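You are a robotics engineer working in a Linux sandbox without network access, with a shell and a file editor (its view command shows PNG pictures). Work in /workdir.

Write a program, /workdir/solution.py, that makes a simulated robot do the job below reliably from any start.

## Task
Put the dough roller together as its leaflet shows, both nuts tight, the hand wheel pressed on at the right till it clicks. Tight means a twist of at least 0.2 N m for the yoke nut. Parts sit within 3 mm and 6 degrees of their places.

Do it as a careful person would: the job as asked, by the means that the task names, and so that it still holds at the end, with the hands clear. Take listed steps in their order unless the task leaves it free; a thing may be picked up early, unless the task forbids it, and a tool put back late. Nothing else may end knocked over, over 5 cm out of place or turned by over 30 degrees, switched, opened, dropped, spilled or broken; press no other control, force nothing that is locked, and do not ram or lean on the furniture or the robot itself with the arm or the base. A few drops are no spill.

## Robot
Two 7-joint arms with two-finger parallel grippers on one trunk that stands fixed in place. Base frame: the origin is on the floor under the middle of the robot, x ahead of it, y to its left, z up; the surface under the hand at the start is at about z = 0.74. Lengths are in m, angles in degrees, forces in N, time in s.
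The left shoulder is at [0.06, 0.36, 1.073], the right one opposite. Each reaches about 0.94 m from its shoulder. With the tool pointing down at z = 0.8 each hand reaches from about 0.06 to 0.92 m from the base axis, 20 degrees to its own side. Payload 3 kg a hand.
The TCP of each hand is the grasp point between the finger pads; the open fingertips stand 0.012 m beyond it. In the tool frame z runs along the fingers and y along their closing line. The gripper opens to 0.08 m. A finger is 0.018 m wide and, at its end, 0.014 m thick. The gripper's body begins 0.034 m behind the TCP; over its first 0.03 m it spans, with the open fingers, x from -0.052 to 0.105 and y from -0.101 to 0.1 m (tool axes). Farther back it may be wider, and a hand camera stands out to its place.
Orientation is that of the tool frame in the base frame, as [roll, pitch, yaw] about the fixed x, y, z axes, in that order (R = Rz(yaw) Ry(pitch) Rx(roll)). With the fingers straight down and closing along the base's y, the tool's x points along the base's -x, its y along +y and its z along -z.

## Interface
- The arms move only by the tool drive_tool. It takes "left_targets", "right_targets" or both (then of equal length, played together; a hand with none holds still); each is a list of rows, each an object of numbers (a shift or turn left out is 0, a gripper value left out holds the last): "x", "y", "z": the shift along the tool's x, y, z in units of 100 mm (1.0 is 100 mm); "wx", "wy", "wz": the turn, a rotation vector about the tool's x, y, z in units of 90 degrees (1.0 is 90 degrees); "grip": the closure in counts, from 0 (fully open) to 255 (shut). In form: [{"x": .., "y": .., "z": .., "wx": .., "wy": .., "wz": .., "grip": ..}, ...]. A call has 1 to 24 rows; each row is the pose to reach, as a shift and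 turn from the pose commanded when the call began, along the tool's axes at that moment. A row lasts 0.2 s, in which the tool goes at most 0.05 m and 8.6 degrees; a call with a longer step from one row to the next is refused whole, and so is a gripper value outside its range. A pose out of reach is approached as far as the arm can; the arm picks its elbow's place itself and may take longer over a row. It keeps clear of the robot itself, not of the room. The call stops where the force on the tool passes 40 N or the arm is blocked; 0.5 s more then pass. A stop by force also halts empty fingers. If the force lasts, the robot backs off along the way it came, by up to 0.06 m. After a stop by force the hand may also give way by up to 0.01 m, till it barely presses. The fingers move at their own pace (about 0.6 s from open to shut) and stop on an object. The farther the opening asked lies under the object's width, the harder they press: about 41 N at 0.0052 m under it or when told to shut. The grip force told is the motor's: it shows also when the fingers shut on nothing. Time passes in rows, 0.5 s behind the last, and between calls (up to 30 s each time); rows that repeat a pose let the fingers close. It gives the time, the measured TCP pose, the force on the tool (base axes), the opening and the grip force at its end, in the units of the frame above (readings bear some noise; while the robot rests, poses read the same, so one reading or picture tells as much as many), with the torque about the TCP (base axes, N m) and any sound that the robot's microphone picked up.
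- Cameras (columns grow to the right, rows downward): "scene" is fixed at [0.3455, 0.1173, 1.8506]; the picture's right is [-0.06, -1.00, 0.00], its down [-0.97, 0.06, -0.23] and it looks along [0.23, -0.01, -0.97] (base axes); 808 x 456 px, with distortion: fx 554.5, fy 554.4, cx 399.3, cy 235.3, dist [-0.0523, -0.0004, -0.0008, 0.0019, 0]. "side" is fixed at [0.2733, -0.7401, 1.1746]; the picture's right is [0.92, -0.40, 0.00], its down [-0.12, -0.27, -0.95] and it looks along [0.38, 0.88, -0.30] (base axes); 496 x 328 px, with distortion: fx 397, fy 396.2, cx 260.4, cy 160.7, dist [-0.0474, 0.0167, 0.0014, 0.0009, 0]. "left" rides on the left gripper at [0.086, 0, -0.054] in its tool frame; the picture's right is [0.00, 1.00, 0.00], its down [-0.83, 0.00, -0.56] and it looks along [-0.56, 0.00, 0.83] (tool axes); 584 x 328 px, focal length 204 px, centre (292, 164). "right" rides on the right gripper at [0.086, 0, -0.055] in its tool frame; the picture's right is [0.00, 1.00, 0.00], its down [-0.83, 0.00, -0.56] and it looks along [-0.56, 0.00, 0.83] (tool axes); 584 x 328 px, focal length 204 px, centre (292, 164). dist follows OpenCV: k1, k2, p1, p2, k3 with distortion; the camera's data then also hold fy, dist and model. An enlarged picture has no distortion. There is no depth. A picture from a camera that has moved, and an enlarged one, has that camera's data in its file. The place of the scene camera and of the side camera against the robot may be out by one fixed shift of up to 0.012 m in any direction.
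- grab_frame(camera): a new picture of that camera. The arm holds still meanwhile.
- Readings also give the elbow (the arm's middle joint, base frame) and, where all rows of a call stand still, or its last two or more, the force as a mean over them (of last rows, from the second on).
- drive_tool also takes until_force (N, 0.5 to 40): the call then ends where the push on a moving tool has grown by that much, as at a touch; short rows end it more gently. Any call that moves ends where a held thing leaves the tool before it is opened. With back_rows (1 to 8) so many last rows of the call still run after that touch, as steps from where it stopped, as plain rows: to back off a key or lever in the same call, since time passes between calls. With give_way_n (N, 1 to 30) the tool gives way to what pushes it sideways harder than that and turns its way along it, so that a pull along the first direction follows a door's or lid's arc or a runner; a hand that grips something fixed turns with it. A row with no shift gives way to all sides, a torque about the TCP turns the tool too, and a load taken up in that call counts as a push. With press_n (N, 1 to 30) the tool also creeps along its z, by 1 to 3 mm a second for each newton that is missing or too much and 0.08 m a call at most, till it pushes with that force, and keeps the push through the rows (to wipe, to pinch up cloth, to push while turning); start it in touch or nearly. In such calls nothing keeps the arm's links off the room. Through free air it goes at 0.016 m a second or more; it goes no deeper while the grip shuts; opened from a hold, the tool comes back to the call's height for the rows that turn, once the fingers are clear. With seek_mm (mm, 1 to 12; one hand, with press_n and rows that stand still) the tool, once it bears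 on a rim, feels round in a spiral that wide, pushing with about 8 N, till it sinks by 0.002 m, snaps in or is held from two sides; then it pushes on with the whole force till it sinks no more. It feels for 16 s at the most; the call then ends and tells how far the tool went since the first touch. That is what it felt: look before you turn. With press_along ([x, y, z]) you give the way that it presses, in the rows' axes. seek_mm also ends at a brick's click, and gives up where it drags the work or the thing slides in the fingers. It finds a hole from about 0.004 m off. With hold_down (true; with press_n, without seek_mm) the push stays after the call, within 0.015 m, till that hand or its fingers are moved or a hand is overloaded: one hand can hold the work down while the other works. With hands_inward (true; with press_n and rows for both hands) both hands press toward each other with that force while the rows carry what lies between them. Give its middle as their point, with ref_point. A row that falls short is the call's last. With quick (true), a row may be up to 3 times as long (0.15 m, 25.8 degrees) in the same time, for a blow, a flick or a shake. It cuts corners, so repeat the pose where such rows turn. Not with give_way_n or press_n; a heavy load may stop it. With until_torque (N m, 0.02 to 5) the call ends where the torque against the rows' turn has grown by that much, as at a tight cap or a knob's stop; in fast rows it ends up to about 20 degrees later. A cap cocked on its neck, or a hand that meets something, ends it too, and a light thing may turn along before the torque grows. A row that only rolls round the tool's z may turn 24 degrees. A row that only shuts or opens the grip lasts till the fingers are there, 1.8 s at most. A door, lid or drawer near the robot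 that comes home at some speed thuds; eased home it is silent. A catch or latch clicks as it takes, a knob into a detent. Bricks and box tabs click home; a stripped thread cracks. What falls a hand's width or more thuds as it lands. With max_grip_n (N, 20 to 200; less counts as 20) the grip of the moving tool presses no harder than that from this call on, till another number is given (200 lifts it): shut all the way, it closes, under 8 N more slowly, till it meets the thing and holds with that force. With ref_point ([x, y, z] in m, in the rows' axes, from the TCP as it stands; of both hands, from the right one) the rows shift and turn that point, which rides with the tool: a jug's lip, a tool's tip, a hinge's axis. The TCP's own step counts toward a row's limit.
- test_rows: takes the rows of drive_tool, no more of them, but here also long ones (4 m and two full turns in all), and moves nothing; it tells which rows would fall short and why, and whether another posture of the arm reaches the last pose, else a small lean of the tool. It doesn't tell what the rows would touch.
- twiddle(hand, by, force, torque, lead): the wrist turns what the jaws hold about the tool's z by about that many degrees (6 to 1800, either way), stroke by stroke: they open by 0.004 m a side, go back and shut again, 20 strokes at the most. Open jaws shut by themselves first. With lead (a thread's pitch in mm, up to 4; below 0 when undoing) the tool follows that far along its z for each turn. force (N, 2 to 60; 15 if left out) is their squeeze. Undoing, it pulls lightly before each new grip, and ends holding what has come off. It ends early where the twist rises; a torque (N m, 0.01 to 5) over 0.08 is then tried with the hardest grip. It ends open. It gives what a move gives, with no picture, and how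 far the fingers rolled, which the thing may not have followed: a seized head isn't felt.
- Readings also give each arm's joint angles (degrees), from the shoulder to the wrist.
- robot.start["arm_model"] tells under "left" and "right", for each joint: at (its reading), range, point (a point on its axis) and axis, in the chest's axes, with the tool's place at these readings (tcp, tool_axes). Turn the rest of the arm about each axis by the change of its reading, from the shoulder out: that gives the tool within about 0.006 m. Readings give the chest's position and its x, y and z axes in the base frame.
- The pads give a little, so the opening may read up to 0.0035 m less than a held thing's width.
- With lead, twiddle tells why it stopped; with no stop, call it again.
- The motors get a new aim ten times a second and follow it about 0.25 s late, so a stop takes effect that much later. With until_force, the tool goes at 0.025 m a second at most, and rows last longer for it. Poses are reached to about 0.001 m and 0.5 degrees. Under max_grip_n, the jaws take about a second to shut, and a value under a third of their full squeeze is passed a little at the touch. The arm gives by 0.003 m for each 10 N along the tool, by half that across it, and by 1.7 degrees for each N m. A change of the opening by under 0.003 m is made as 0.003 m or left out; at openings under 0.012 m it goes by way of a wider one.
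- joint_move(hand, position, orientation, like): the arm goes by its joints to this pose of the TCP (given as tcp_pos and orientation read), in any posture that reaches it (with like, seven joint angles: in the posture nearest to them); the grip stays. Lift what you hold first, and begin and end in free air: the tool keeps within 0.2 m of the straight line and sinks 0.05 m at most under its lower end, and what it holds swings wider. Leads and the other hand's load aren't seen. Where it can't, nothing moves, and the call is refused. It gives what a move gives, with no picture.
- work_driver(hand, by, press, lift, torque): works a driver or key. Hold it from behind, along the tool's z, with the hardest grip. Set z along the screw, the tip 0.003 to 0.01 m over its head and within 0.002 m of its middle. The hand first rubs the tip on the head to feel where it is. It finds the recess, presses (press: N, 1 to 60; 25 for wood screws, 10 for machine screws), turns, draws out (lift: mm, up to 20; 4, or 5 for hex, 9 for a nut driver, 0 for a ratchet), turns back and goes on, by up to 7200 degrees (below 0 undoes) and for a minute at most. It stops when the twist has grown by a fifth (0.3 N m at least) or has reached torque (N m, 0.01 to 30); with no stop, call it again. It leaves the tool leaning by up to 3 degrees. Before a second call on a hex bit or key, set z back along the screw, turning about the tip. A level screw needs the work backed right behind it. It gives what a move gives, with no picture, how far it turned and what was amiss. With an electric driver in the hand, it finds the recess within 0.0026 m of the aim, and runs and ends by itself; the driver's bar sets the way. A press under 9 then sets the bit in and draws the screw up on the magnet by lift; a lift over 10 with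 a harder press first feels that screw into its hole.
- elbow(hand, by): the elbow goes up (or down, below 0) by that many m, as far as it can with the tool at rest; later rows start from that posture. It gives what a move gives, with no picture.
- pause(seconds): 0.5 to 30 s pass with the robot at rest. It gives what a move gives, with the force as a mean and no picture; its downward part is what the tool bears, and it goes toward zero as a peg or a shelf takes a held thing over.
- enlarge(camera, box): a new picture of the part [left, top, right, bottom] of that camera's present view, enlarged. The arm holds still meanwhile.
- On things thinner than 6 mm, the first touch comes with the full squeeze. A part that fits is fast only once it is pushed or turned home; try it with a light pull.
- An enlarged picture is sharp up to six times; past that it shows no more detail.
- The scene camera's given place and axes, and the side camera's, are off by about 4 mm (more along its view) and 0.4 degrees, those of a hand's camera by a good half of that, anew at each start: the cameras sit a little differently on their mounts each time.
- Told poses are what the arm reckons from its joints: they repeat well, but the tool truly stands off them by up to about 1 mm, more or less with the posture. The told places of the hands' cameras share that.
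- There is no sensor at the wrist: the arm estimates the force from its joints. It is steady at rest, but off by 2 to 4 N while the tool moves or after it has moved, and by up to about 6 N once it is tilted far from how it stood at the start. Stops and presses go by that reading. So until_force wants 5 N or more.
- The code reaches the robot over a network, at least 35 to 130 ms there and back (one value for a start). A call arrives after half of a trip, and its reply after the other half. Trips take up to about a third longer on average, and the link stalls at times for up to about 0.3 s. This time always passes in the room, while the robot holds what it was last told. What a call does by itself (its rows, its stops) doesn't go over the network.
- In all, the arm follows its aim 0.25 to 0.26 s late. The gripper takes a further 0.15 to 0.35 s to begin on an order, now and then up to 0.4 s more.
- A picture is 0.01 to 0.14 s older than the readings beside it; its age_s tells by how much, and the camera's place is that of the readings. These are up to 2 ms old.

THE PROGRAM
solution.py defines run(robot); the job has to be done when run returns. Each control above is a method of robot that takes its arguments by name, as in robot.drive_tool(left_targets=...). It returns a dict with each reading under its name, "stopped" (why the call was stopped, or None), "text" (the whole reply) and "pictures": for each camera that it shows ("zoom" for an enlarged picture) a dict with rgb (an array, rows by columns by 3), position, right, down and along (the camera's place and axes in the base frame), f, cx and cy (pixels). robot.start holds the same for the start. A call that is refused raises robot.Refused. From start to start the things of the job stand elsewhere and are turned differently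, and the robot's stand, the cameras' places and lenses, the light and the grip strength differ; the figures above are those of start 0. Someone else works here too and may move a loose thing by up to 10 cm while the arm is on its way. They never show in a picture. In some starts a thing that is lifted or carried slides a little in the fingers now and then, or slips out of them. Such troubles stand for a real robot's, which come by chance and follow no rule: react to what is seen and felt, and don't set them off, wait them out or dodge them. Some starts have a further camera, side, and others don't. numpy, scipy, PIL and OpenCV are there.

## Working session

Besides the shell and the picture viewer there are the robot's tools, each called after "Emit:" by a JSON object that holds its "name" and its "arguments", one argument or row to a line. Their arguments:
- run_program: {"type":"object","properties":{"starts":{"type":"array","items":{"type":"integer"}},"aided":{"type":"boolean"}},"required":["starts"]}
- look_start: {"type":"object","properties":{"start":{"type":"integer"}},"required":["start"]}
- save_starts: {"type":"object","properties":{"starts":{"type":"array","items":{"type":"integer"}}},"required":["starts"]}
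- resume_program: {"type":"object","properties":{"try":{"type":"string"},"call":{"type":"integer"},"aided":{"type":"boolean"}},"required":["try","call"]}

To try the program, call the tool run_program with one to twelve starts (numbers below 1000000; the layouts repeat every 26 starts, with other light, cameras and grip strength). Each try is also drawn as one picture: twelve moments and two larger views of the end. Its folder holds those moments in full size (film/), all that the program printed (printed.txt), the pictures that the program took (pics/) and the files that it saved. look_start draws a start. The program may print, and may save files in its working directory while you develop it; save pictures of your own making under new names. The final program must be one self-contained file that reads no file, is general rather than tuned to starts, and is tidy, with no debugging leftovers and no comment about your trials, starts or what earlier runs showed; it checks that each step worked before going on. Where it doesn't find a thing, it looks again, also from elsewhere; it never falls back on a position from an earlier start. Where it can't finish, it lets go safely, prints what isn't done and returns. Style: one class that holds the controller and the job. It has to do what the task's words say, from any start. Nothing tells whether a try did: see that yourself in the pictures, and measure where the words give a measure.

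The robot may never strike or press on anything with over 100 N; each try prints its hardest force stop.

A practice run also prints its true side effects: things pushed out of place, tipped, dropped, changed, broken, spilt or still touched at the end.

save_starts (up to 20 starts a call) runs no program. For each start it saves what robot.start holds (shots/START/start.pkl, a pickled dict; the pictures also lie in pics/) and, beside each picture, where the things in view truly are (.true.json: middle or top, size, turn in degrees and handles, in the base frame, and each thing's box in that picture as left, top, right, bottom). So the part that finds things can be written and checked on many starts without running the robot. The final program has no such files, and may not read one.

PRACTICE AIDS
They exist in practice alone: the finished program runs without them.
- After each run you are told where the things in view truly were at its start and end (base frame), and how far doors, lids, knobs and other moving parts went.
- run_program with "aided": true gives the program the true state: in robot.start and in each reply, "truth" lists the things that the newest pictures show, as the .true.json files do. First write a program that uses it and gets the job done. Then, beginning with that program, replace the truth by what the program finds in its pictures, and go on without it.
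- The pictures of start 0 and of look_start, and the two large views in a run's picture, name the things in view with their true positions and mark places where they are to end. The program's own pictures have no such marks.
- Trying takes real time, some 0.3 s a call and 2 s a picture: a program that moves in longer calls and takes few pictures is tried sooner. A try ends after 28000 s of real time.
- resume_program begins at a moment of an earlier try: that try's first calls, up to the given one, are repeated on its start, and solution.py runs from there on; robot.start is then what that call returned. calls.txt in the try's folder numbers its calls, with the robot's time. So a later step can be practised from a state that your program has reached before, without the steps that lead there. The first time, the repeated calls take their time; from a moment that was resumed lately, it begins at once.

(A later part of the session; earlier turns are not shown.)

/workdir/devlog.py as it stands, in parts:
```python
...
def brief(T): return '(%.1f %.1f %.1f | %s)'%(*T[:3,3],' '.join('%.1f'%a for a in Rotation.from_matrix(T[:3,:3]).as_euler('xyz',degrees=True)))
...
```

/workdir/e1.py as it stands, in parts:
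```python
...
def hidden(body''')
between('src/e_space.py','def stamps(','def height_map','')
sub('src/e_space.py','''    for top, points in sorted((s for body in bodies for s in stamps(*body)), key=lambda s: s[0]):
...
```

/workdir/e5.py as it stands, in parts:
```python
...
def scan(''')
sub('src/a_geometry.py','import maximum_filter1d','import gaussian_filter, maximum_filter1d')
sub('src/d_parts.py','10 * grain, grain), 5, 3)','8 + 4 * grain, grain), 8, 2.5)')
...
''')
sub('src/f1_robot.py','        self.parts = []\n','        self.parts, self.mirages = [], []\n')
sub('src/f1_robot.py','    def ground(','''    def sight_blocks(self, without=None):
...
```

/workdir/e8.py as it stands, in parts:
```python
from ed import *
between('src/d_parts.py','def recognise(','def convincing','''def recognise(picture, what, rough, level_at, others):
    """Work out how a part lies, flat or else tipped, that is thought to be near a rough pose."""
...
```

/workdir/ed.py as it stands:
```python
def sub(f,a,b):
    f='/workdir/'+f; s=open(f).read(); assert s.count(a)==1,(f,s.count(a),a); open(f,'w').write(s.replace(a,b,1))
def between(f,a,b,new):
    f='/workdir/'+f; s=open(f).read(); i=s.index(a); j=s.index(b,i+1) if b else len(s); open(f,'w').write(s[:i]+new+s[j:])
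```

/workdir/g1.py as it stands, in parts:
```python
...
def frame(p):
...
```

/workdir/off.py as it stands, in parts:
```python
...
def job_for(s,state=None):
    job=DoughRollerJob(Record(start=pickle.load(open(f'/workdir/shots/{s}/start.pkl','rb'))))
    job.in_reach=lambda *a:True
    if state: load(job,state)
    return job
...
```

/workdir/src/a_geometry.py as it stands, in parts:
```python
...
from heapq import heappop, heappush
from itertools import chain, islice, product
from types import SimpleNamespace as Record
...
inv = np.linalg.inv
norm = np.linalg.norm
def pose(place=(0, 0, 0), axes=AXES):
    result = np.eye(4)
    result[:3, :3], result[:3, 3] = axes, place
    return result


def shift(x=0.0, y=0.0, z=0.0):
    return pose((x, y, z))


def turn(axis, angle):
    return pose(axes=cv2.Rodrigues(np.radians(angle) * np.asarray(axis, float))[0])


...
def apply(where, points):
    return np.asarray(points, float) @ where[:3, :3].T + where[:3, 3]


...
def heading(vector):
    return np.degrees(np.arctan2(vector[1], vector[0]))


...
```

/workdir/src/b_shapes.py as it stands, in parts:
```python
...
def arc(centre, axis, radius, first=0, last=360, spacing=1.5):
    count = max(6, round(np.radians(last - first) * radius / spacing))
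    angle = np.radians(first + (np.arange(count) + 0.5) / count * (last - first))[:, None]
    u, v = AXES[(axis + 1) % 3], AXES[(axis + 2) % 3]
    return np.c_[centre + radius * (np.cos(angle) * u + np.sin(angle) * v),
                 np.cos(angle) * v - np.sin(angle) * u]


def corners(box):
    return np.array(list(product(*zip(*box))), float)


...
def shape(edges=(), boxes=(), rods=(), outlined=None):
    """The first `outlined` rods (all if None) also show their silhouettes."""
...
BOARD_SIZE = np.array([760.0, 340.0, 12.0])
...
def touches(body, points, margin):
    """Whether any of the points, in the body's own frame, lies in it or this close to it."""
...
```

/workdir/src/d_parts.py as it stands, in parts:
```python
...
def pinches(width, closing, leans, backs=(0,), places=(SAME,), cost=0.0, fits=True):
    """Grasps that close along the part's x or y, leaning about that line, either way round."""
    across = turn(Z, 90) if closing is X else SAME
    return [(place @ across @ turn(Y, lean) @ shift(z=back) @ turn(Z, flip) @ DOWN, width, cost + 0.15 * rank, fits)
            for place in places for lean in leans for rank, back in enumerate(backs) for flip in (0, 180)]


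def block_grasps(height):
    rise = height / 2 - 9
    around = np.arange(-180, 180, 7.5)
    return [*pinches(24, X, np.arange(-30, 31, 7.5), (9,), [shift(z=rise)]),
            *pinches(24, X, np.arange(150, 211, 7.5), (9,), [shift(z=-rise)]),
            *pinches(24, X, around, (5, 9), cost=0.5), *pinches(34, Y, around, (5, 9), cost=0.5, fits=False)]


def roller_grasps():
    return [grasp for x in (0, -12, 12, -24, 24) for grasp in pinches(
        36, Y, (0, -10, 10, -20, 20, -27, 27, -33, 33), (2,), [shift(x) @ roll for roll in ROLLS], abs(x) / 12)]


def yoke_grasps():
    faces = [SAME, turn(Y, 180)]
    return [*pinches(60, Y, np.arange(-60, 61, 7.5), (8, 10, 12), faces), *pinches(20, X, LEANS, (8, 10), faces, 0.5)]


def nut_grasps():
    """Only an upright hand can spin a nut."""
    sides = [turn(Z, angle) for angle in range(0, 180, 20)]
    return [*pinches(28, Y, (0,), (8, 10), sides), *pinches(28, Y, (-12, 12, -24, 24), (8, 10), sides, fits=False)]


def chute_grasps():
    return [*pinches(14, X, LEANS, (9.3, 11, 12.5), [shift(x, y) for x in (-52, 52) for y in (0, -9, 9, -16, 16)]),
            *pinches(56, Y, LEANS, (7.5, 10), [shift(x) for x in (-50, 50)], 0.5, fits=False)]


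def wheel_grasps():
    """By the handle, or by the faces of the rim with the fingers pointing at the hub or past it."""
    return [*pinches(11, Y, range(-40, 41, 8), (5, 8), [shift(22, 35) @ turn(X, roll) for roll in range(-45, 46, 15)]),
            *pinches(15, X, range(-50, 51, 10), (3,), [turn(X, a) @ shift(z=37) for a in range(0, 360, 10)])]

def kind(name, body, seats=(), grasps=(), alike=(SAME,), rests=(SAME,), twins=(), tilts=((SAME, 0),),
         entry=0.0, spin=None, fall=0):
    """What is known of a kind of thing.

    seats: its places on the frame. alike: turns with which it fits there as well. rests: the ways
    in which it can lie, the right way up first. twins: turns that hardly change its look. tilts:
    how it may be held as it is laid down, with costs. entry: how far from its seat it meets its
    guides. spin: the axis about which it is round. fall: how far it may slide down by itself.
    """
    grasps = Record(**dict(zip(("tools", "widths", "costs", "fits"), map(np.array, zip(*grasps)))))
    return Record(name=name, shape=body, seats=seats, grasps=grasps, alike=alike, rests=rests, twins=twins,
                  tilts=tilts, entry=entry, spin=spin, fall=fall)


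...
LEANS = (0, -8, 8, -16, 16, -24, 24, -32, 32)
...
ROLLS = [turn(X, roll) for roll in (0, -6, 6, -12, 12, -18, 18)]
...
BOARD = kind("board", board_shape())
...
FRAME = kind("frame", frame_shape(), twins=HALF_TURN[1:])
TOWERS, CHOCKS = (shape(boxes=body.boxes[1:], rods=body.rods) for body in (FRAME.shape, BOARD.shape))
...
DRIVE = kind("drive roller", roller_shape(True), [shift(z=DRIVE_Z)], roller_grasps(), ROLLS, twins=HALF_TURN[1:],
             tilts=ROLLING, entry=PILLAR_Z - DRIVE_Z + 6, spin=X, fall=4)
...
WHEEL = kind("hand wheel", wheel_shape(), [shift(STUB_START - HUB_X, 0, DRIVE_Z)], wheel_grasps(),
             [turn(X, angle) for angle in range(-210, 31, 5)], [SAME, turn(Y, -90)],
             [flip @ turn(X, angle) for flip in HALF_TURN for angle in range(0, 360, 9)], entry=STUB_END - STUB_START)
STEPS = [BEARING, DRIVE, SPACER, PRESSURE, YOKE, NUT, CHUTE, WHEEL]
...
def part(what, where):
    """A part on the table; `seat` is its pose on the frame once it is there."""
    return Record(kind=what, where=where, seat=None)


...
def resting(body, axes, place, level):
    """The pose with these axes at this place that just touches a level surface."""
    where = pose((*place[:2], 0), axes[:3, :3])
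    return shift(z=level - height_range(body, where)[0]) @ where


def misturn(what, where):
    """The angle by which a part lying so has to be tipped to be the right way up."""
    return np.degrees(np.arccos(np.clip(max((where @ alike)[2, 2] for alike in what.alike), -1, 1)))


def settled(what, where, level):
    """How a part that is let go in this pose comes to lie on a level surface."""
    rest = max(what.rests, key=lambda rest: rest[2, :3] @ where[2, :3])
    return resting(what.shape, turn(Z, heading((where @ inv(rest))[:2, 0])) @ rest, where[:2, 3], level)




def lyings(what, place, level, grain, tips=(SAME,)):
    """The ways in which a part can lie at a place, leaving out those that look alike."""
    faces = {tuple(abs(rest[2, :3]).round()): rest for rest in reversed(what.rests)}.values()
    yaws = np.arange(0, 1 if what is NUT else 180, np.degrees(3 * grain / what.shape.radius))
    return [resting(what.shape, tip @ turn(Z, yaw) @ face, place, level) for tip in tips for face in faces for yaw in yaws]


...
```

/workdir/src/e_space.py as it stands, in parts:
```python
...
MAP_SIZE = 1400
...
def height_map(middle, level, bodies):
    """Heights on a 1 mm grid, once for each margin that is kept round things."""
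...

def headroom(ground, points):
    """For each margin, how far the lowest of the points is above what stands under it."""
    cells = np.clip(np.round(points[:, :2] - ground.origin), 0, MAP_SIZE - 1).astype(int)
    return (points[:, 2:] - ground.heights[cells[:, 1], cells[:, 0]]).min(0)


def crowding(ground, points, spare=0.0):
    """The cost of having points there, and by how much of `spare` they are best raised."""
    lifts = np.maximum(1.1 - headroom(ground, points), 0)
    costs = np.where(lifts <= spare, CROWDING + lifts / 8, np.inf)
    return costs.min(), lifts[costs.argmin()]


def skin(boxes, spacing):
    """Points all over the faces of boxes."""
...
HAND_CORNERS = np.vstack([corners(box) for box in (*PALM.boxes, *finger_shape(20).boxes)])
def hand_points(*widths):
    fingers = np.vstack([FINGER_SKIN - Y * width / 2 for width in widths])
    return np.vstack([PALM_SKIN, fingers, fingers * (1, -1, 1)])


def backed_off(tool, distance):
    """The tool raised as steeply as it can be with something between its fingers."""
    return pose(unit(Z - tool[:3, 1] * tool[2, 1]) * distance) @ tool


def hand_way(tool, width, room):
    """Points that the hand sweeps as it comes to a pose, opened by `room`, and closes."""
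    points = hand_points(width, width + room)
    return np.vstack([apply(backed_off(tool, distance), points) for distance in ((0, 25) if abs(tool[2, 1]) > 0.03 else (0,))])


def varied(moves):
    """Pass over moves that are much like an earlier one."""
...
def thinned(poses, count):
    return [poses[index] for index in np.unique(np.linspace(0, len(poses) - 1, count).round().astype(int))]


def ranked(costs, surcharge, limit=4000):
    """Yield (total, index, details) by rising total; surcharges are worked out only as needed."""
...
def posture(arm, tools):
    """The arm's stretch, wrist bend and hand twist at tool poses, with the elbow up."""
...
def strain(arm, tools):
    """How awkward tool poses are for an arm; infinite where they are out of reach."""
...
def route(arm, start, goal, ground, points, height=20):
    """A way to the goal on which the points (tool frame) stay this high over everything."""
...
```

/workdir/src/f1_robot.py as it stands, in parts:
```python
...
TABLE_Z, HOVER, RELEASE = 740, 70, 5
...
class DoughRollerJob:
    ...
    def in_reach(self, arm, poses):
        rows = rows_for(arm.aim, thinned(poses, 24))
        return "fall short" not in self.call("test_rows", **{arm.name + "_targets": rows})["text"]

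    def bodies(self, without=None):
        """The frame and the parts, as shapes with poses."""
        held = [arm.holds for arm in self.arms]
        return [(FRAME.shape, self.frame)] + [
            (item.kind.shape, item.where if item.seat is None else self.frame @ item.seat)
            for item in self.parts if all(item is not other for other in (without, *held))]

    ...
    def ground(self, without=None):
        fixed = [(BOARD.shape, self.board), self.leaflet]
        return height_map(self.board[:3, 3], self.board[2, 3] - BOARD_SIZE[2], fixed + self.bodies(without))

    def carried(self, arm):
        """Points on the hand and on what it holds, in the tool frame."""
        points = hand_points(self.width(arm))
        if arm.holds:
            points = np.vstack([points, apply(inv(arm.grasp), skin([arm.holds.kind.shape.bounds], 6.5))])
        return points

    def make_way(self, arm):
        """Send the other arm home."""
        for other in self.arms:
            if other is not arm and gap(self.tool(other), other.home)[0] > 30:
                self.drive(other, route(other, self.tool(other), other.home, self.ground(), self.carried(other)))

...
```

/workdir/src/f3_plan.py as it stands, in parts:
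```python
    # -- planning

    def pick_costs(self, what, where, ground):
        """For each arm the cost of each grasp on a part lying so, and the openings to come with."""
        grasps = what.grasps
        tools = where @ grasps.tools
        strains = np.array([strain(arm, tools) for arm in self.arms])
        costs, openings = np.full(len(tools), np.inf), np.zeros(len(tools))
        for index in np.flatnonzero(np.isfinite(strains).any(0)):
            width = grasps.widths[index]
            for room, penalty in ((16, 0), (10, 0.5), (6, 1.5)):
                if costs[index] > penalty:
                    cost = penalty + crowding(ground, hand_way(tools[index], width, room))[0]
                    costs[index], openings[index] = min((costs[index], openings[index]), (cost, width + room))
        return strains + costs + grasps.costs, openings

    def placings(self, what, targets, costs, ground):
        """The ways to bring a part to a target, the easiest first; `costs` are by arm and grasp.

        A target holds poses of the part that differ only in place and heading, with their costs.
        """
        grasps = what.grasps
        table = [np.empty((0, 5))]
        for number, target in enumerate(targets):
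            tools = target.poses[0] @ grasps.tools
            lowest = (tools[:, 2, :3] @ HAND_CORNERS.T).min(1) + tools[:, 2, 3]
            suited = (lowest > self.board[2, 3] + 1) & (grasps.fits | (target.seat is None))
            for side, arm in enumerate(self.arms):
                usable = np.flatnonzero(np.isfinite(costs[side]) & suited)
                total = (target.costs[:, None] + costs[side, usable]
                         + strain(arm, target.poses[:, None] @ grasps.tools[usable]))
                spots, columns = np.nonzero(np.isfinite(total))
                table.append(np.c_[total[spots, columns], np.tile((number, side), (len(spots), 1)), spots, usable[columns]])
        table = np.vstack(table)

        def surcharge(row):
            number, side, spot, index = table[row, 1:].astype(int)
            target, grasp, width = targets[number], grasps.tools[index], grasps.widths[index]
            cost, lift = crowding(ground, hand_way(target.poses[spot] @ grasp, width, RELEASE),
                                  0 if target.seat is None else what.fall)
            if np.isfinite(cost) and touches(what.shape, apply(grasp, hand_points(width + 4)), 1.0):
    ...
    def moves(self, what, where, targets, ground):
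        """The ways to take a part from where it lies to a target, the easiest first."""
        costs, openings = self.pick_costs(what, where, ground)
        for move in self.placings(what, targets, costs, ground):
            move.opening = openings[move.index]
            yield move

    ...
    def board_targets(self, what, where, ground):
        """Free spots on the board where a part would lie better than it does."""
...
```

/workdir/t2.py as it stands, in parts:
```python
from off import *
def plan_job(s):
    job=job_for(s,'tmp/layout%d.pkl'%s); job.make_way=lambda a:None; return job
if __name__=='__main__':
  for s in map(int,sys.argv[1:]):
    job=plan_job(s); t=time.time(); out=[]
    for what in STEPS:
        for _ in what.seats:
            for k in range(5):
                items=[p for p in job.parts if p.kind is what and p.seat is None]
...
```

```bash
cd /workdir; cat > t3.py <<'E'
from t2 import *
def why(s,name,xy):
    job=plan_job(s); item=min((p for p in job.parts if p.kind.name==name),key=lambda p:norm(p.where[:2,3]-xy)); what=item.kind
    g=job.ground(item); tools=item.where@what.grasps.tools
    st=np.array([strain(a,tools) for a in job.arms]); c,o=job.pick_costs(what,item.where,g)
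    print(s,name,'board pos',apply(inv(job.board),item.where[:3,3]),'reach',np.isfinite(st).sum(1),'free',np.isfinite(c).sum(1),'min stretch',[posture(a,tools)[0][tools[:,2,2]<-.4].min().round() for a in job.arms])
    for side in (0,1):
        for i in np.argsort(c[side])[:5]:
            if np.isfinite(c[side,i]): print('   ',side,'%.1f'%c[side,i],'w',what.grasps.widths[i],brief(tools[i]),np.round(posture(job.arms[side],tools[i])))
    T=job.board_targets(what,item.where,g); print('    targets',len(T),[len(t.poses) for t in T[:1]],'moves',len(list(islice(job.moves(what,item.where,T,g),50))))
    print('    near',[(p.kind.name,round(norm((p.where-item.where)[:2,3]))) for p in job.parts if p is not item and norm((p.where-item.where)[:2,3])<130],'frame',apply(inv(job.frame),item.where[:3,3]).round())
    return job,item
if __name__=='__main__':
  for a in [(0,'bearing',(843,387)),(9,'bearing',(847,384)),(6,'bearing',(634,685)),(4,'spacer',(891,379)),(3,'bearing',(744,-128)),(7,'yoke',(525,-299))]: why(*a)
E
python3 t3.py
```

```text
0 bearing board pos [-317.11  198.61   -0.13] reach [32  0] free [0 0] min stretch [np.float64(631.0), np.float64(896.0)]
    targets 9 [648] moves 0
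    near [('drive roller', 89)] frame [  84. -349.   -0.]
9 bearing board pos [-401.95 -113.37   -0.2 ] reach [34  0] free [19  0] min stretch [np.float64(638.0), np.float64(897.0)]
    0 0.8 w 34 (845.8 382.7 756.4 | 179.9 -22.8 40.6) [ 659.   40. -124.]
    0 0.8 w 34 (845.8 382.7 756.4 | -179.9 22.8 -139.4) [659.  40.  56.]
    0 0.8 w 34 (846.3 383.1 756.6 | -179.9 15.3 -139.4) [672.  49.  48.]
    0 0.8 w 34 (846.3 383.1 756.6 | 179.9 -15.3 40.6) [ 672.   49. -132.]
    0 0.9 w 34 (845.5 382.4 760.5 | -179.9 15.3 -139.4) [670.  49.  48.]
    targets 9 [708] moves 0
    near [('chute', 110)] frame [-402. -145.   -0.]
6 bearing board pos [-299.99  190.57   -0.14] reach [42  0] free [10  0] min stretch [np.float64(526.0), np.float64(1029.0)]
    0 1.5 w 34 (634.5 685.1 756.9 | 179.7 0.2 -168.4) [582.  47. -18.]
    0 1.5 w 34 (633.8 684.9 756.8 | 179.7 7.7 -168.4) [559.  35. -21.]
    0 1.7 w 34 (634.5 685.0 760.9 | 179.7 0.2 -168.4) [581.  47. -18.]
    0 1.7 w 34 (635.6 685.3 760.8 | 179.7 -7.3 -168.3) [606.  59. -16.]
    0 1.7 w 34 (633.3 684.8 760.8 | 179.7 7.7 -168.4) [558.  35. -21.]
    targets 9 [588] moves 0
    near [('drive roller', 76)] frame [247. 283.  -0.]
4 spacer board pos [-424.49  -81.81   -0.23] reach [0 0] free [0 0] min stretch [np.float64(714.0), np.float64(925.0)]
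    targets 18 [480] moves 0
    near [('bearing', 104)] frame [-235.  375.   -0.]
3 bearing board pos [-114.07   73.93   10.95] reach [ 46 101] free [0 0] min stretch [np.float64(678.0), np.float64(572.0)]
    targets 9 [552] moves 0
    near [] frame [  -9. -116.   11.]
7 yoke board pos [262.34 134.74   5.78] reach [ 30 110] free [0 0] min stretch [np.float64(634.0), np.float64(373.0)]
    targets 18 [492] moves 0
    near [('hand wheel', 84), ('nut', 117)] frame [-193.  -97.    6.]
```

```bash
cd /workdir; cat > e9.py <<'E'
from ed import *
sub('src/d_parts.py','''def block_grasps(height):''','''def grasp_set(grasps, play=0.0, lifts=True):
    """With `play` the part may turn in the fingers, which then shut by so much more."""
    tools, widths, costs, fits = (np.array([grasp[k] for grasp in grasps]) for k in range(4))
    return Record(tools=tools.reshape(-1, 4, 4), widths=widths, costs=costs, fits=fits.astype(bool), play=play, lifts=lifts)


def block_grasps(height):''')
between('src/d_parts.py','def roller_grasps','def yoke_grasps','''def roller_grasps():
    """A roller that is held near its end is only moved about."""
    rolls = [*ROLLS, turn(X, -24), turn(X, 24)]
    return [grasp for x in (0, -12, 12, -24, 24, -36, 36, -48, 48) for grasp in pinches(
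        36, Y, (0, -10, 10, -20, 20, -27, 27, -33, 33), (2, 7), [shift(x) @ roll for roll in rolls], abs(x) / 12, abs(x) < 40)]


def drag_grasps(what):
    """By a journal or the stub, for pulling a roller along its axis."""
    ends = [(x, 12) for x in (-82, -74, 74, 82)] + [(99, 10)] * (what is DRIVE)
    return grasp_set([grasp for x, width in ends for grasp in pinches(
        width, Y, range(-35, 36, 7), (4, 8), [shift(x) @ turn(X, roll) for roll in range(-28, 29, 7)], fits=False)], 2, False)


def rough_grasps(what, where):
    """From above in any direction, for shifting a part that cannot be taken by its faces."""
    points = apply(where, corners(what.shape.bounds))
    places = [shift(*where[:2, 3], points[:, 2].max() - 6) @ turn(Z, yaw) for yaw in range(0, 180, 12)]
    widths = [np.ptp(points @ place[:3, 1]) for place in places]
    return grasp_set([grasp for place, width in zip(places, widths) if width < 64 for grasp in pinches(
        width, Y, LEANS + (-40, 40), (2, 8, 11), [inv(where) @ place], (width - min(widths)) / 10, False)],
        max(widths) - np.ptp(what.shape.bounds, axis=0).min())


''')
sub('src/d_parts.py','''    grasps = Record(**dict(zip(("tools", "widths", "costs", "fits"), map(np.array, zip(*grasps)))))
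    return Record(name=name, shape=body, seats=seats, grasps=grasps, alike=alike, rests=rests, twins=twins,
                  tilts''','''    return Record(name=name, shape=body, seats=seats, grasps=grasp_set(grasps), alike=alike, rests=rests,
                  twins=twins, tilts''')
open('/workdir/src/f3_plan.py','w').write('''    # -- planning

    def pick_costs(self, grasps, where, ground):
        """For each arm the cost of each grasp on a part lying so, and the openings to come with."""
        tools = where @ grasps.tools
        strains = np.array([strain(arm, tools) for arm in self.arms])
        costs, openings = np.full(len(tools), np.inf), np.zeros(len(tools))
        for index in np.flatnonzero(np.isfinite(strains).any(0)):
            width = grasps.widths[index]
            for room, penalty in ((16, 0), (10, 0.5), (6, 1.5)):
                if costs[index] > penalty:
                    cost = penalty + crowding(ground, hand_way(tools[index], width, room))[0]
                    costs[index], openings[index] = min((costs[index], openings[index]), (cost, width + room))
        return strains + costs + grasps.costs, openings

    def placings(self, what, grasps, targets, costs, ground):
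        """The ways to bring a part to a target, the easiest first; `costs` are by arm and grasp.

        A target holds poses of the part that differ only in place and heading, with their costs.
        """
        table = [np.empty((0, 5))]
        for number, target in enumerate(targets):
            suited = (lowest(target.poses[0] @ grasps.tools) > self.board[2, 3] + 1) & (grasps.fits | (target.seat is None))
            for side, arm in enumerate(self.arms):
                usable = np.flatnonzero(np.isfinite(costs[side]) & suited)
                usable = usable[np.argsort(costs[side, usable])[:max(40, 60000 // len(target.poses))]]
                total = (target.costs[:, None] + costs[side, usable]
                         + strain(arm, target.poses[:, None] @ grasps.tools[usable]))
                spots, columns = np.nonzero(np.isfinite(total))
                table.append(np.c_[total[spots, columns], np.tile((number, side), (len(spots), 1)), spots, usable[columns]])
        table = np.vstack(table)

        def surcharge(row):
            number, side, spot, index = table[row, 1:].astype(int)
            target, grasp, width = targets[number], grasps.tools[index], grasps.widths[index]
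            cost, lift = crowding(ground, hand_way(target.poses[spot] @ grasp, width, RELEASE),
                                  0 if target.seat is None else what.fall)
            if np.isfinite(cost) and touches(what.shape, apply(grasp, hand_points(width + 4)), 1.0):
                cost = np.inf
            return cost, Record(arm=self.arms[side], grasps=grasps, index=index, grasp=grasp, width=width,
                                lift=lift, goal=target.poses[spot], seat=target.seat)

        for cost, _, move in ranked(table[:, 0], surcharge):
            move.cost = cost
            yield move

    def moves(self, item, grasps, targets, ground, count):
        """Some different ways to take a part from where it lies to a target, the easiest first."""
        costs, openings = self.pick_costs(grasps, item.where, ground)
        moves = list(islice(varied(self.placings(item.kind, grasps, targets, costs, ground)), count))
        for move in moves:
            move.item, move.opening = item, openings[move.index]
        return moves

    def seat_targets(self, what):
        taken = [item.seat[:3, 3] for item in self.parts if item.kind is what and item.seat is not None]
        return [Record(poses=np.array([self.frame @ seat @ alike]), costs=np.zeros(1), seat=seat @ alike)
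                for seat in what.seats if all(norm(seat[:3, 3] - place) > 10 for place in taken)
                for alike in what.alike]

    def board_targets(self, what, rests, ground, avoid=None):
        """Free spots on the board, at a cost that tells how easily the part goes on from there."""
        spots = apply(self.board, [(x, y, 0) for x in range(-340, 341, 40) for y in range(-135, 136, 30)])
        disc = np.vstack([arc((0, 0, 0), 2, share, spacing=0.1)[:, :3] for share in np.linspace(0.1, 1, 10)])
        spots = [spot for spot in spots if avoid is None or norm(spot - avoid) > 170]
        places = np.array([pose(spot) @ turn(Z, yaw) for spot in spots for yaw in range(0, 360, 30)])
        room = np.repeat([-np.minimum(headroom_of(ground, spot + disc * 110) + 30, 0).mean() / 10 for spot in spots], 12)
        free = np.tile(what.grasps.costs, (2, 1))
        finishes = islice(self.placings(what, what.grasps, self.seat_targets(what), free, ground), 150)
        finishes = {(move.arm.name, move.index): move for move in reversed(list(finishes))}.values()
        targets = []
        for rest in rests:
            flat = resting(what.shape, rest, (0, 0), 0)
            footprint = apply(flat, skin([what.shape.bounds + [[-8], [8]]], 9)) * (1, 1, 0)
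            fits = np.array([abs(headroom_of(ground, apply(place, footprint))).max() < 2 for place in places])
            lying = places[fits] @ flat
            onward = [15 + misturn(what, rest) / 6 + norm(lying[:, :3, 3] - self.frame[:3, 3], axis=1) / 200]
            onward += [move.cost + strain(move.arm, lying @ move.grasp) for move in finishes if lowest(flat @ move.grasp) > 1]
            targets += [Record(poses=places[fits] @ resting(what.shape, tilt @ rest, (0, 0), 0), seat=None,
                               costs=np.min(onward, axis=0) + room[fits] + cost) for tilt, cost in what.tilts if fits.any()]
        return targets

    def drag_targets(self, item, without):
        """Places along a roller's axis to which the way is free."""
        ground = height_map(self.board[:3, 3], self.board[2, 3], self.bodies(item, *without))
        points = np.vstack([arc((x, 0, 0), 0, 19 if abs(x) < 66 else 7, spacing=4)[:, :3] for x in range(-92, 113, 4)])
        points = points[points[:, 2] > -14]
        poses = [item.where @ shift(x) for way in (-1, 1) for x in takewhile(
            lambda x: headroom(ground, apply(item.where @ shift(x), points))[1] > 0, way * np.arange(15, 76, 15))]
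        return [Record(poses=np.array([where]), costs=np.zeros(1), seat=None) for where in poses]

    def effort(self, item, ground):
        """How hard it is to get a part from where it lies to its seat, in one move or in two."""
        what = item.kind
        for move in self.moves(item, what.grasps, self.seat_targets(what), ground, 1):
            return move.cost
        targets = self.board_targets(what, better_rests(item) or what.rests[:1], ground)
        return 25 + min((move.cost for move in self.moves(item, what.grasps, targets, ground, 1)), default=75)

    def relay_moves(self, item, without=()):
        """Yield moves that leave a part better placed, the surer kinds of move first."""
        what, ground = item.kind, self.ground(item, *without)
        effort, same = self.effort(item, ground), [rest_of(what, item.where)]
        ways = [(what.grasps, better_rests(item)), (what.grasps, same),
                (drag_grasps(what), None) if what.spin is X else (rough_grasps(what, item.where), same)]
        for grasps, rests in ways:
            if rests:
                moves = self.moves(item, grasps, self.board_targets(what, rests, ground), ground, 6)
            else:
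                moves = [move for target in (self.drag_targets(item, without) if rests is None else ())
                         for move in self.moves(item, grasps, [target], ground, 2)]
            for move in moves:
                move.lying = settled(what, move.goal, self.board[2, 3])
                move.onward = self.effort(part(what, move.lying), ground)
            moves = [move for move in moves if move.onward < effort - 3]
            yield from sorted(moves, key=lambda move: move.cost + move.onward / 2)

    def clearing_moves(self, item):
        """Yield moves that take a loose neighbour away where that frees a part."""
        place = item.where[:3, 3]
        others = [other for other in self.parts if other.seat is None and other is not item and other.kind is not WHEEL]
        others = sorted(others, key=lambda other: norm(other.where[:3, 3] - place) - other.kind.shape.radius)[:4]
        for group in chain(combinations(others, 1), combinations(others, 2)):
            if self.effort(item, self.ground(item, *group)) < 25 or next(self.relay_moves(item, group), None):
                other, ground = group[0], self.ground(group[0])
                targets = self.board_targets(other.kind, [rest_of(other.kind, other.where)], ground, place)
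                for grasps in (other.kind.grasps, rough_grasps(other.kind, other.where)):
                    for move in self.moves(other, grasps, targets, ground, 3):
                        move.lying = settled(other.kind, move.goal, self.board[2, 3])
                        yield move

    def workable(self, move):
        """Ask the robot whether the arm really gets to the part and on to its goal."""
        arm = move.arm
        self.make_way(arm)
        pick, place = move.item.where @ move.grasp, shift(z=move.lift) @ move.goal @ move.grasp
        ground, points = self.ground(), hand_points(move.opening)
        there = route(arm, arm.aim, backed_off(pick, HOVER), ground, points)
        onward = route(arm, pick, shift(z=50) @ place, ground, points) if move.grasps.lifts else [pick]
        return self.in_reach(arm, [*thinned(there, 10), pick, *thinned(onward, 12), place])

    def plan(self, items):
        """The next move for one of the parts: to its seat if that is easy, else by way of the board."""
        what = items[0].kind
        direct = [move for item in items for move in self.moves(item, what.grasps, self.seat_targets(what), self.ground(item), 8)]
        direct.sort(key=lambda move: move.cost)
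        easy = [move for move in direct if move.cost < 12 or what is WHEEL]
        moves = chain(easy, *map(self.relay_moves, items), direct[len(easy):], *map(self.clearing_moves, items))
        return next(filter(self.workable, moves), None)

''')
sub('src/a_geometry.py','import chain, islice, product','import chain, combinations, islice, product, takewhile')
between('src/e_space.py','def headroom(','def crowding','''def clearances(ground, points):
    """For each point and each margin, how far the point is above what stands under it."""
    cells = np.clip(np.round(points[:, :2] - ground.origin), 0, MAP_SIZE - 1).astype(int)
    return points[:, 2:] - ground.heights[cells[:, 1], cells[:, 0]]


def headroom(ground, points):
    return clearances(ground, points).min(0)


''')
sub('src/f3_plan.py','headroom_of(ground, spot + disc * 110) + 30','clearances(ground, spot + disc * 110)[:, -1] + 30')
sub('src/f3_plan.py','abs(headroom_of(ground, apply(place, footprint))).max()','abs(clearances(ground, apply(place, footprint))).max()')
sub('src/e_space.py','def backed_off','''def lowest(tools):
    """The height of the hand's lowest corner at tool poses."""
    return (tools[..., 2, :3] @ HAND_CORNERS.T).min(-1) + tools[..., 2, 3]


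def backed_off''')
between('src/d_parts.py','def settled(','def lyings','''def rest_of(what, where):
    return max(what.rests, key=lambda rest: rest[2, :3] @ where[2, :3])


def better_rests(item):
    """The ways of lying that are clearly nearer to the right way up."""
    return [rest for rest in item.kind.rests if misturn(item.kind, rest) < misturn(item.kind, item.where) - 45]


def settled(what, where, level):
    """How a part that is let go in this pose comes to lie on a level surface."""
    rest = rest_of(what, where)
    return resting(what.shape, turn(Z, heading((where @ inv(rest))[:2, 0])) @ rest, where[:2, 3], level)


''')
between('src/f1_robot.py','    def bodies(','    def carried','''    def bodies(self, *without):
        """The frame and the parts that are not held, as shapes with poses."""
        without = [*without, *(arm.holds for arm in self.arms)]
        return [(FRAME.shape, self.frame)] + [
            (item.kind.shape, item.where if item.seat is None else self.frame @ item.seat)
            for item in self.parts if all(item is not other for other in without)]

    def sight_blocks(self, *without):
        return [(CHOCKS, self.board), *self.bodies(*without)]

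    def ground(self, *without):
        fixed = [(BOARD.shape, self.board), self.leaflet]
        return height_map(self.board[:3, 3], self.board[2, 3] - BOARD_SIZE[2], fixed + self.bodies(*without))

''')
E
python3 e9.py
cat > t2.py <<'E'
from off import *
def plan_job(s):
    job=job_for(s,'tmp/layout%d.pkl'%s); job.make_way=lambda a:None; return job
def play(job,kinds=STEPS):
    out=[]
    for what in STEPS:
        for _ in what.seats:
            for k in range(6):
                items=[p for p in job.parts if p.kind is what and p.seat is None]
                move=job.plan(items) if what in kinds else None
                if move is None:
                    if what in kinds: out.append('FAIL '+' '.join('%s%s'%(i.kind.name,apply(inv(job.board),i.where[:3,3]).round()) for i in items))
                    items[0].seat=job.seat_targets(what)[0].seat
                    break
                item=move.item
                if move.seat is None: out.append('%s(%s %s %.0f m%.0f)'%('drag' if not move.grasps.lifts else 'rough' if move.grasps.play else 'relay',item.kind.name[:3],move.arm.name[0],move.cost,misturn(item.kind,item.where))); item.where=move.lying
                else: out.append('%s:%s%.0f'%(what.name[:3],move.arm.name[0],move.cost)); item.seat=move.seat; break
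            else: out.append('LOOP'); items[0].seat=job.seat_targets(what)[0].seat
    return out
if __name__=='__main__':
  for s in map(int,sys.argv[1:]):
    t=time.time(); out=play(plan_job(s))
    print(s,'%.0fs'%(time.time()-t),' '.join(out),flush=True)
E
export OMP_NUM_THREADS=1; python3 t2.py 0 1 2 3 4 5 6 > tmp/a.txt 2>&1 & python3 t2.py 7 8 9 10 11 12; wait; cat tmp/a.txt
```

```text
7 43s bea:r4 bea:l9 drag(dri l 1 m0) dri:l4 spa:l0 spa:r2 pre:l1 yok:l0 rough(yok r 5 m0) yok:l0 nut:l0 nut:l0 chu:l0 chu:l1 han:r1
8 22s bea:l4 bea:l4 dri:l1 spa:l1 spa:l4 pre:l0 yok:l3 relay(yok r 1 m0) yok:l0 nut:l1 nut:l2 chu:l1 chu:l1 han:r1
9 141s bea:l4 relay(bea l 32 m90) relay(bea l 7 m90) bea:r4 FAIL drive roller[-274.  121.   18.] spa:l0 relay(spa l 2 m0) spa:l0 pre:l2 yok:r0 yok:l1 nut:l0 relay(nut l 0 m0) nut:l0 chu:l0 chu:l1 han:r1
10 147s bea:l5 bea:l12 FAIL drive roller[-275.  119.   18.] spa:l1 spa:l1 pre:l2 relay(yok r 1 m0) yok:l0 relay(yok l 1 m0) yok:l0 nut:l0 nut:l0 chu:l0 chu:r1 han:r1
11 18s bea:l6 relay(bea l 8 m90) bea:l4 dri:l0 spa:r0 spa:l0 pre:l0 yok:r0 yok:l0 nut:l0 nut:r0 chu:r0 chu:l1 han:r1
12 28s bea:l5 bea:l9 dri:l0 spa:l0 spa:l7 pre:l0 yok:l1 yok:l2 nut:l1 nut:l1 chu:l1 chu:l2 relay(han l 3 m60) han:l0
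<string>:39: UserWarning: Gimbal lock detected. Setting third angle to zero since it is not possible to uniquely determine all angles.
<string>:27: UserWarning: Gimbal lock detected. Setting third angle to zero since it is not possible to uniquely determine all angles.
0 22s bea:l4 rough(bea l 32 m90) relay(bea r 10 m90) bea:l5 dri:l1 spa:r0 spa:l1 pre:l0 yok:l0 yok:r1 nut:r0 nut:l0 chu:l0 chu:l1 han:r1
1 168s bea:l4 bea:r4 FAIL drive roller[-274.  123.   18.] spa:l0 spa:l3 pre:l2 yok:l1 yok:l1 nut:l0 nut:l0 chu:l0 chu:l1 relay(han r 1 m24) han:l0
2 33s bea:l4 bea:l4 dri:l0 spa:l0 spa:l7 pre:l0 yok:l0 yok:l1 nut:l0 nut:l0 chu:r0 chu:l0 relay(han r 1 m24) han:l0
3 69s bea:l4 rough(bea r 6 m0) bea:r4 relay(dri r 6 m0) dri:r0 spa:r0 relay(spa l 1 m0) spa:l0 pre:r3 yok:l0 yok:r1 nut:l0 nut:r2 chu:r1 chu:l1 relay(han r 3 m51) han:r0
4 116s bea:l4 bea:l8 relay(spa l 1 m0) drag(dri l 5 m0) relay(dri l 9 m0) dri:l0 spa:l0 rough(spa l 33 m90) relay(spa r 3 m90) spa:r0 pre:l2 yok:r0 relay(yok l 1 m4) yok:r0 nut:l0 nut:r1 chu:l0 chu:l0 han:r2
5 19s bea:l5 bea:l6 dri:l0 spa:l1 spa:r3 pre:l0 yok:l1 yok:l1 nut:l1 relay(nut r 1 m0) nut:l0 chu:l1 chu:l2 han:l0
6 34s bea:l8 relay(bea l 33 m90) relay(bea l 9 m90) bea:r4 dri:l0 spa:l0 spa:l5 pre:l0 yok:r1 yok:l2 nut:l1 nut:l5 chu:l1 chu:l1 relay(han l 2 m42) han:l0<string>:39: UserWarning: Gimbal lock detected. Setting third angle to zero since it is not possible to uniquely determine all angles.
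<string>:27: UserWarning: Gimbal lock detected. Setting third angle to zero since it is not possible to uniquely determine all angles.
```

```bash
cd /workdir && ls && wc -l src/*.py
```

```text
build.sh
cal_left0.pkl
cams.py
dev.py
devlog.py
e1.py
e2.py
e3.py
e4.py
e5.py
e6.py
e7.py
e8.py
e9.py
ed.py
emu.py
ex1.py
ex2.py
ex3.py
ex4.py
exlib.py
g1.py
g1b.py
g2.py
geo.py
kin_test.py
mont.py
off.py
pics
pm.py
runs
shots
show.py
solution.py
src
start0
t1.py
t10.py
t11.py
t12.py
t13.py
t14.py
t15.py
t16.py
t17.py
t2.py
t3.py
t4.py
t5.py
t6.py
t7.py
t8.py
t9.py
t_kin.py
t_v1.py
t_v2.py
tmp
v
x1.py
x2.py
x3.py
x4.py
x5.py
   78 src/a_geometry.py
  230 src/b_shapes.py
  235 src/c_vision.py
  215 src/d_parts.py
  219 src/e_space.py
  148 src/f1_robot.py
  136 src/f2_find.py
  150 src/f3_plan.py
   87 src/f4_work.py
 1498 total
```

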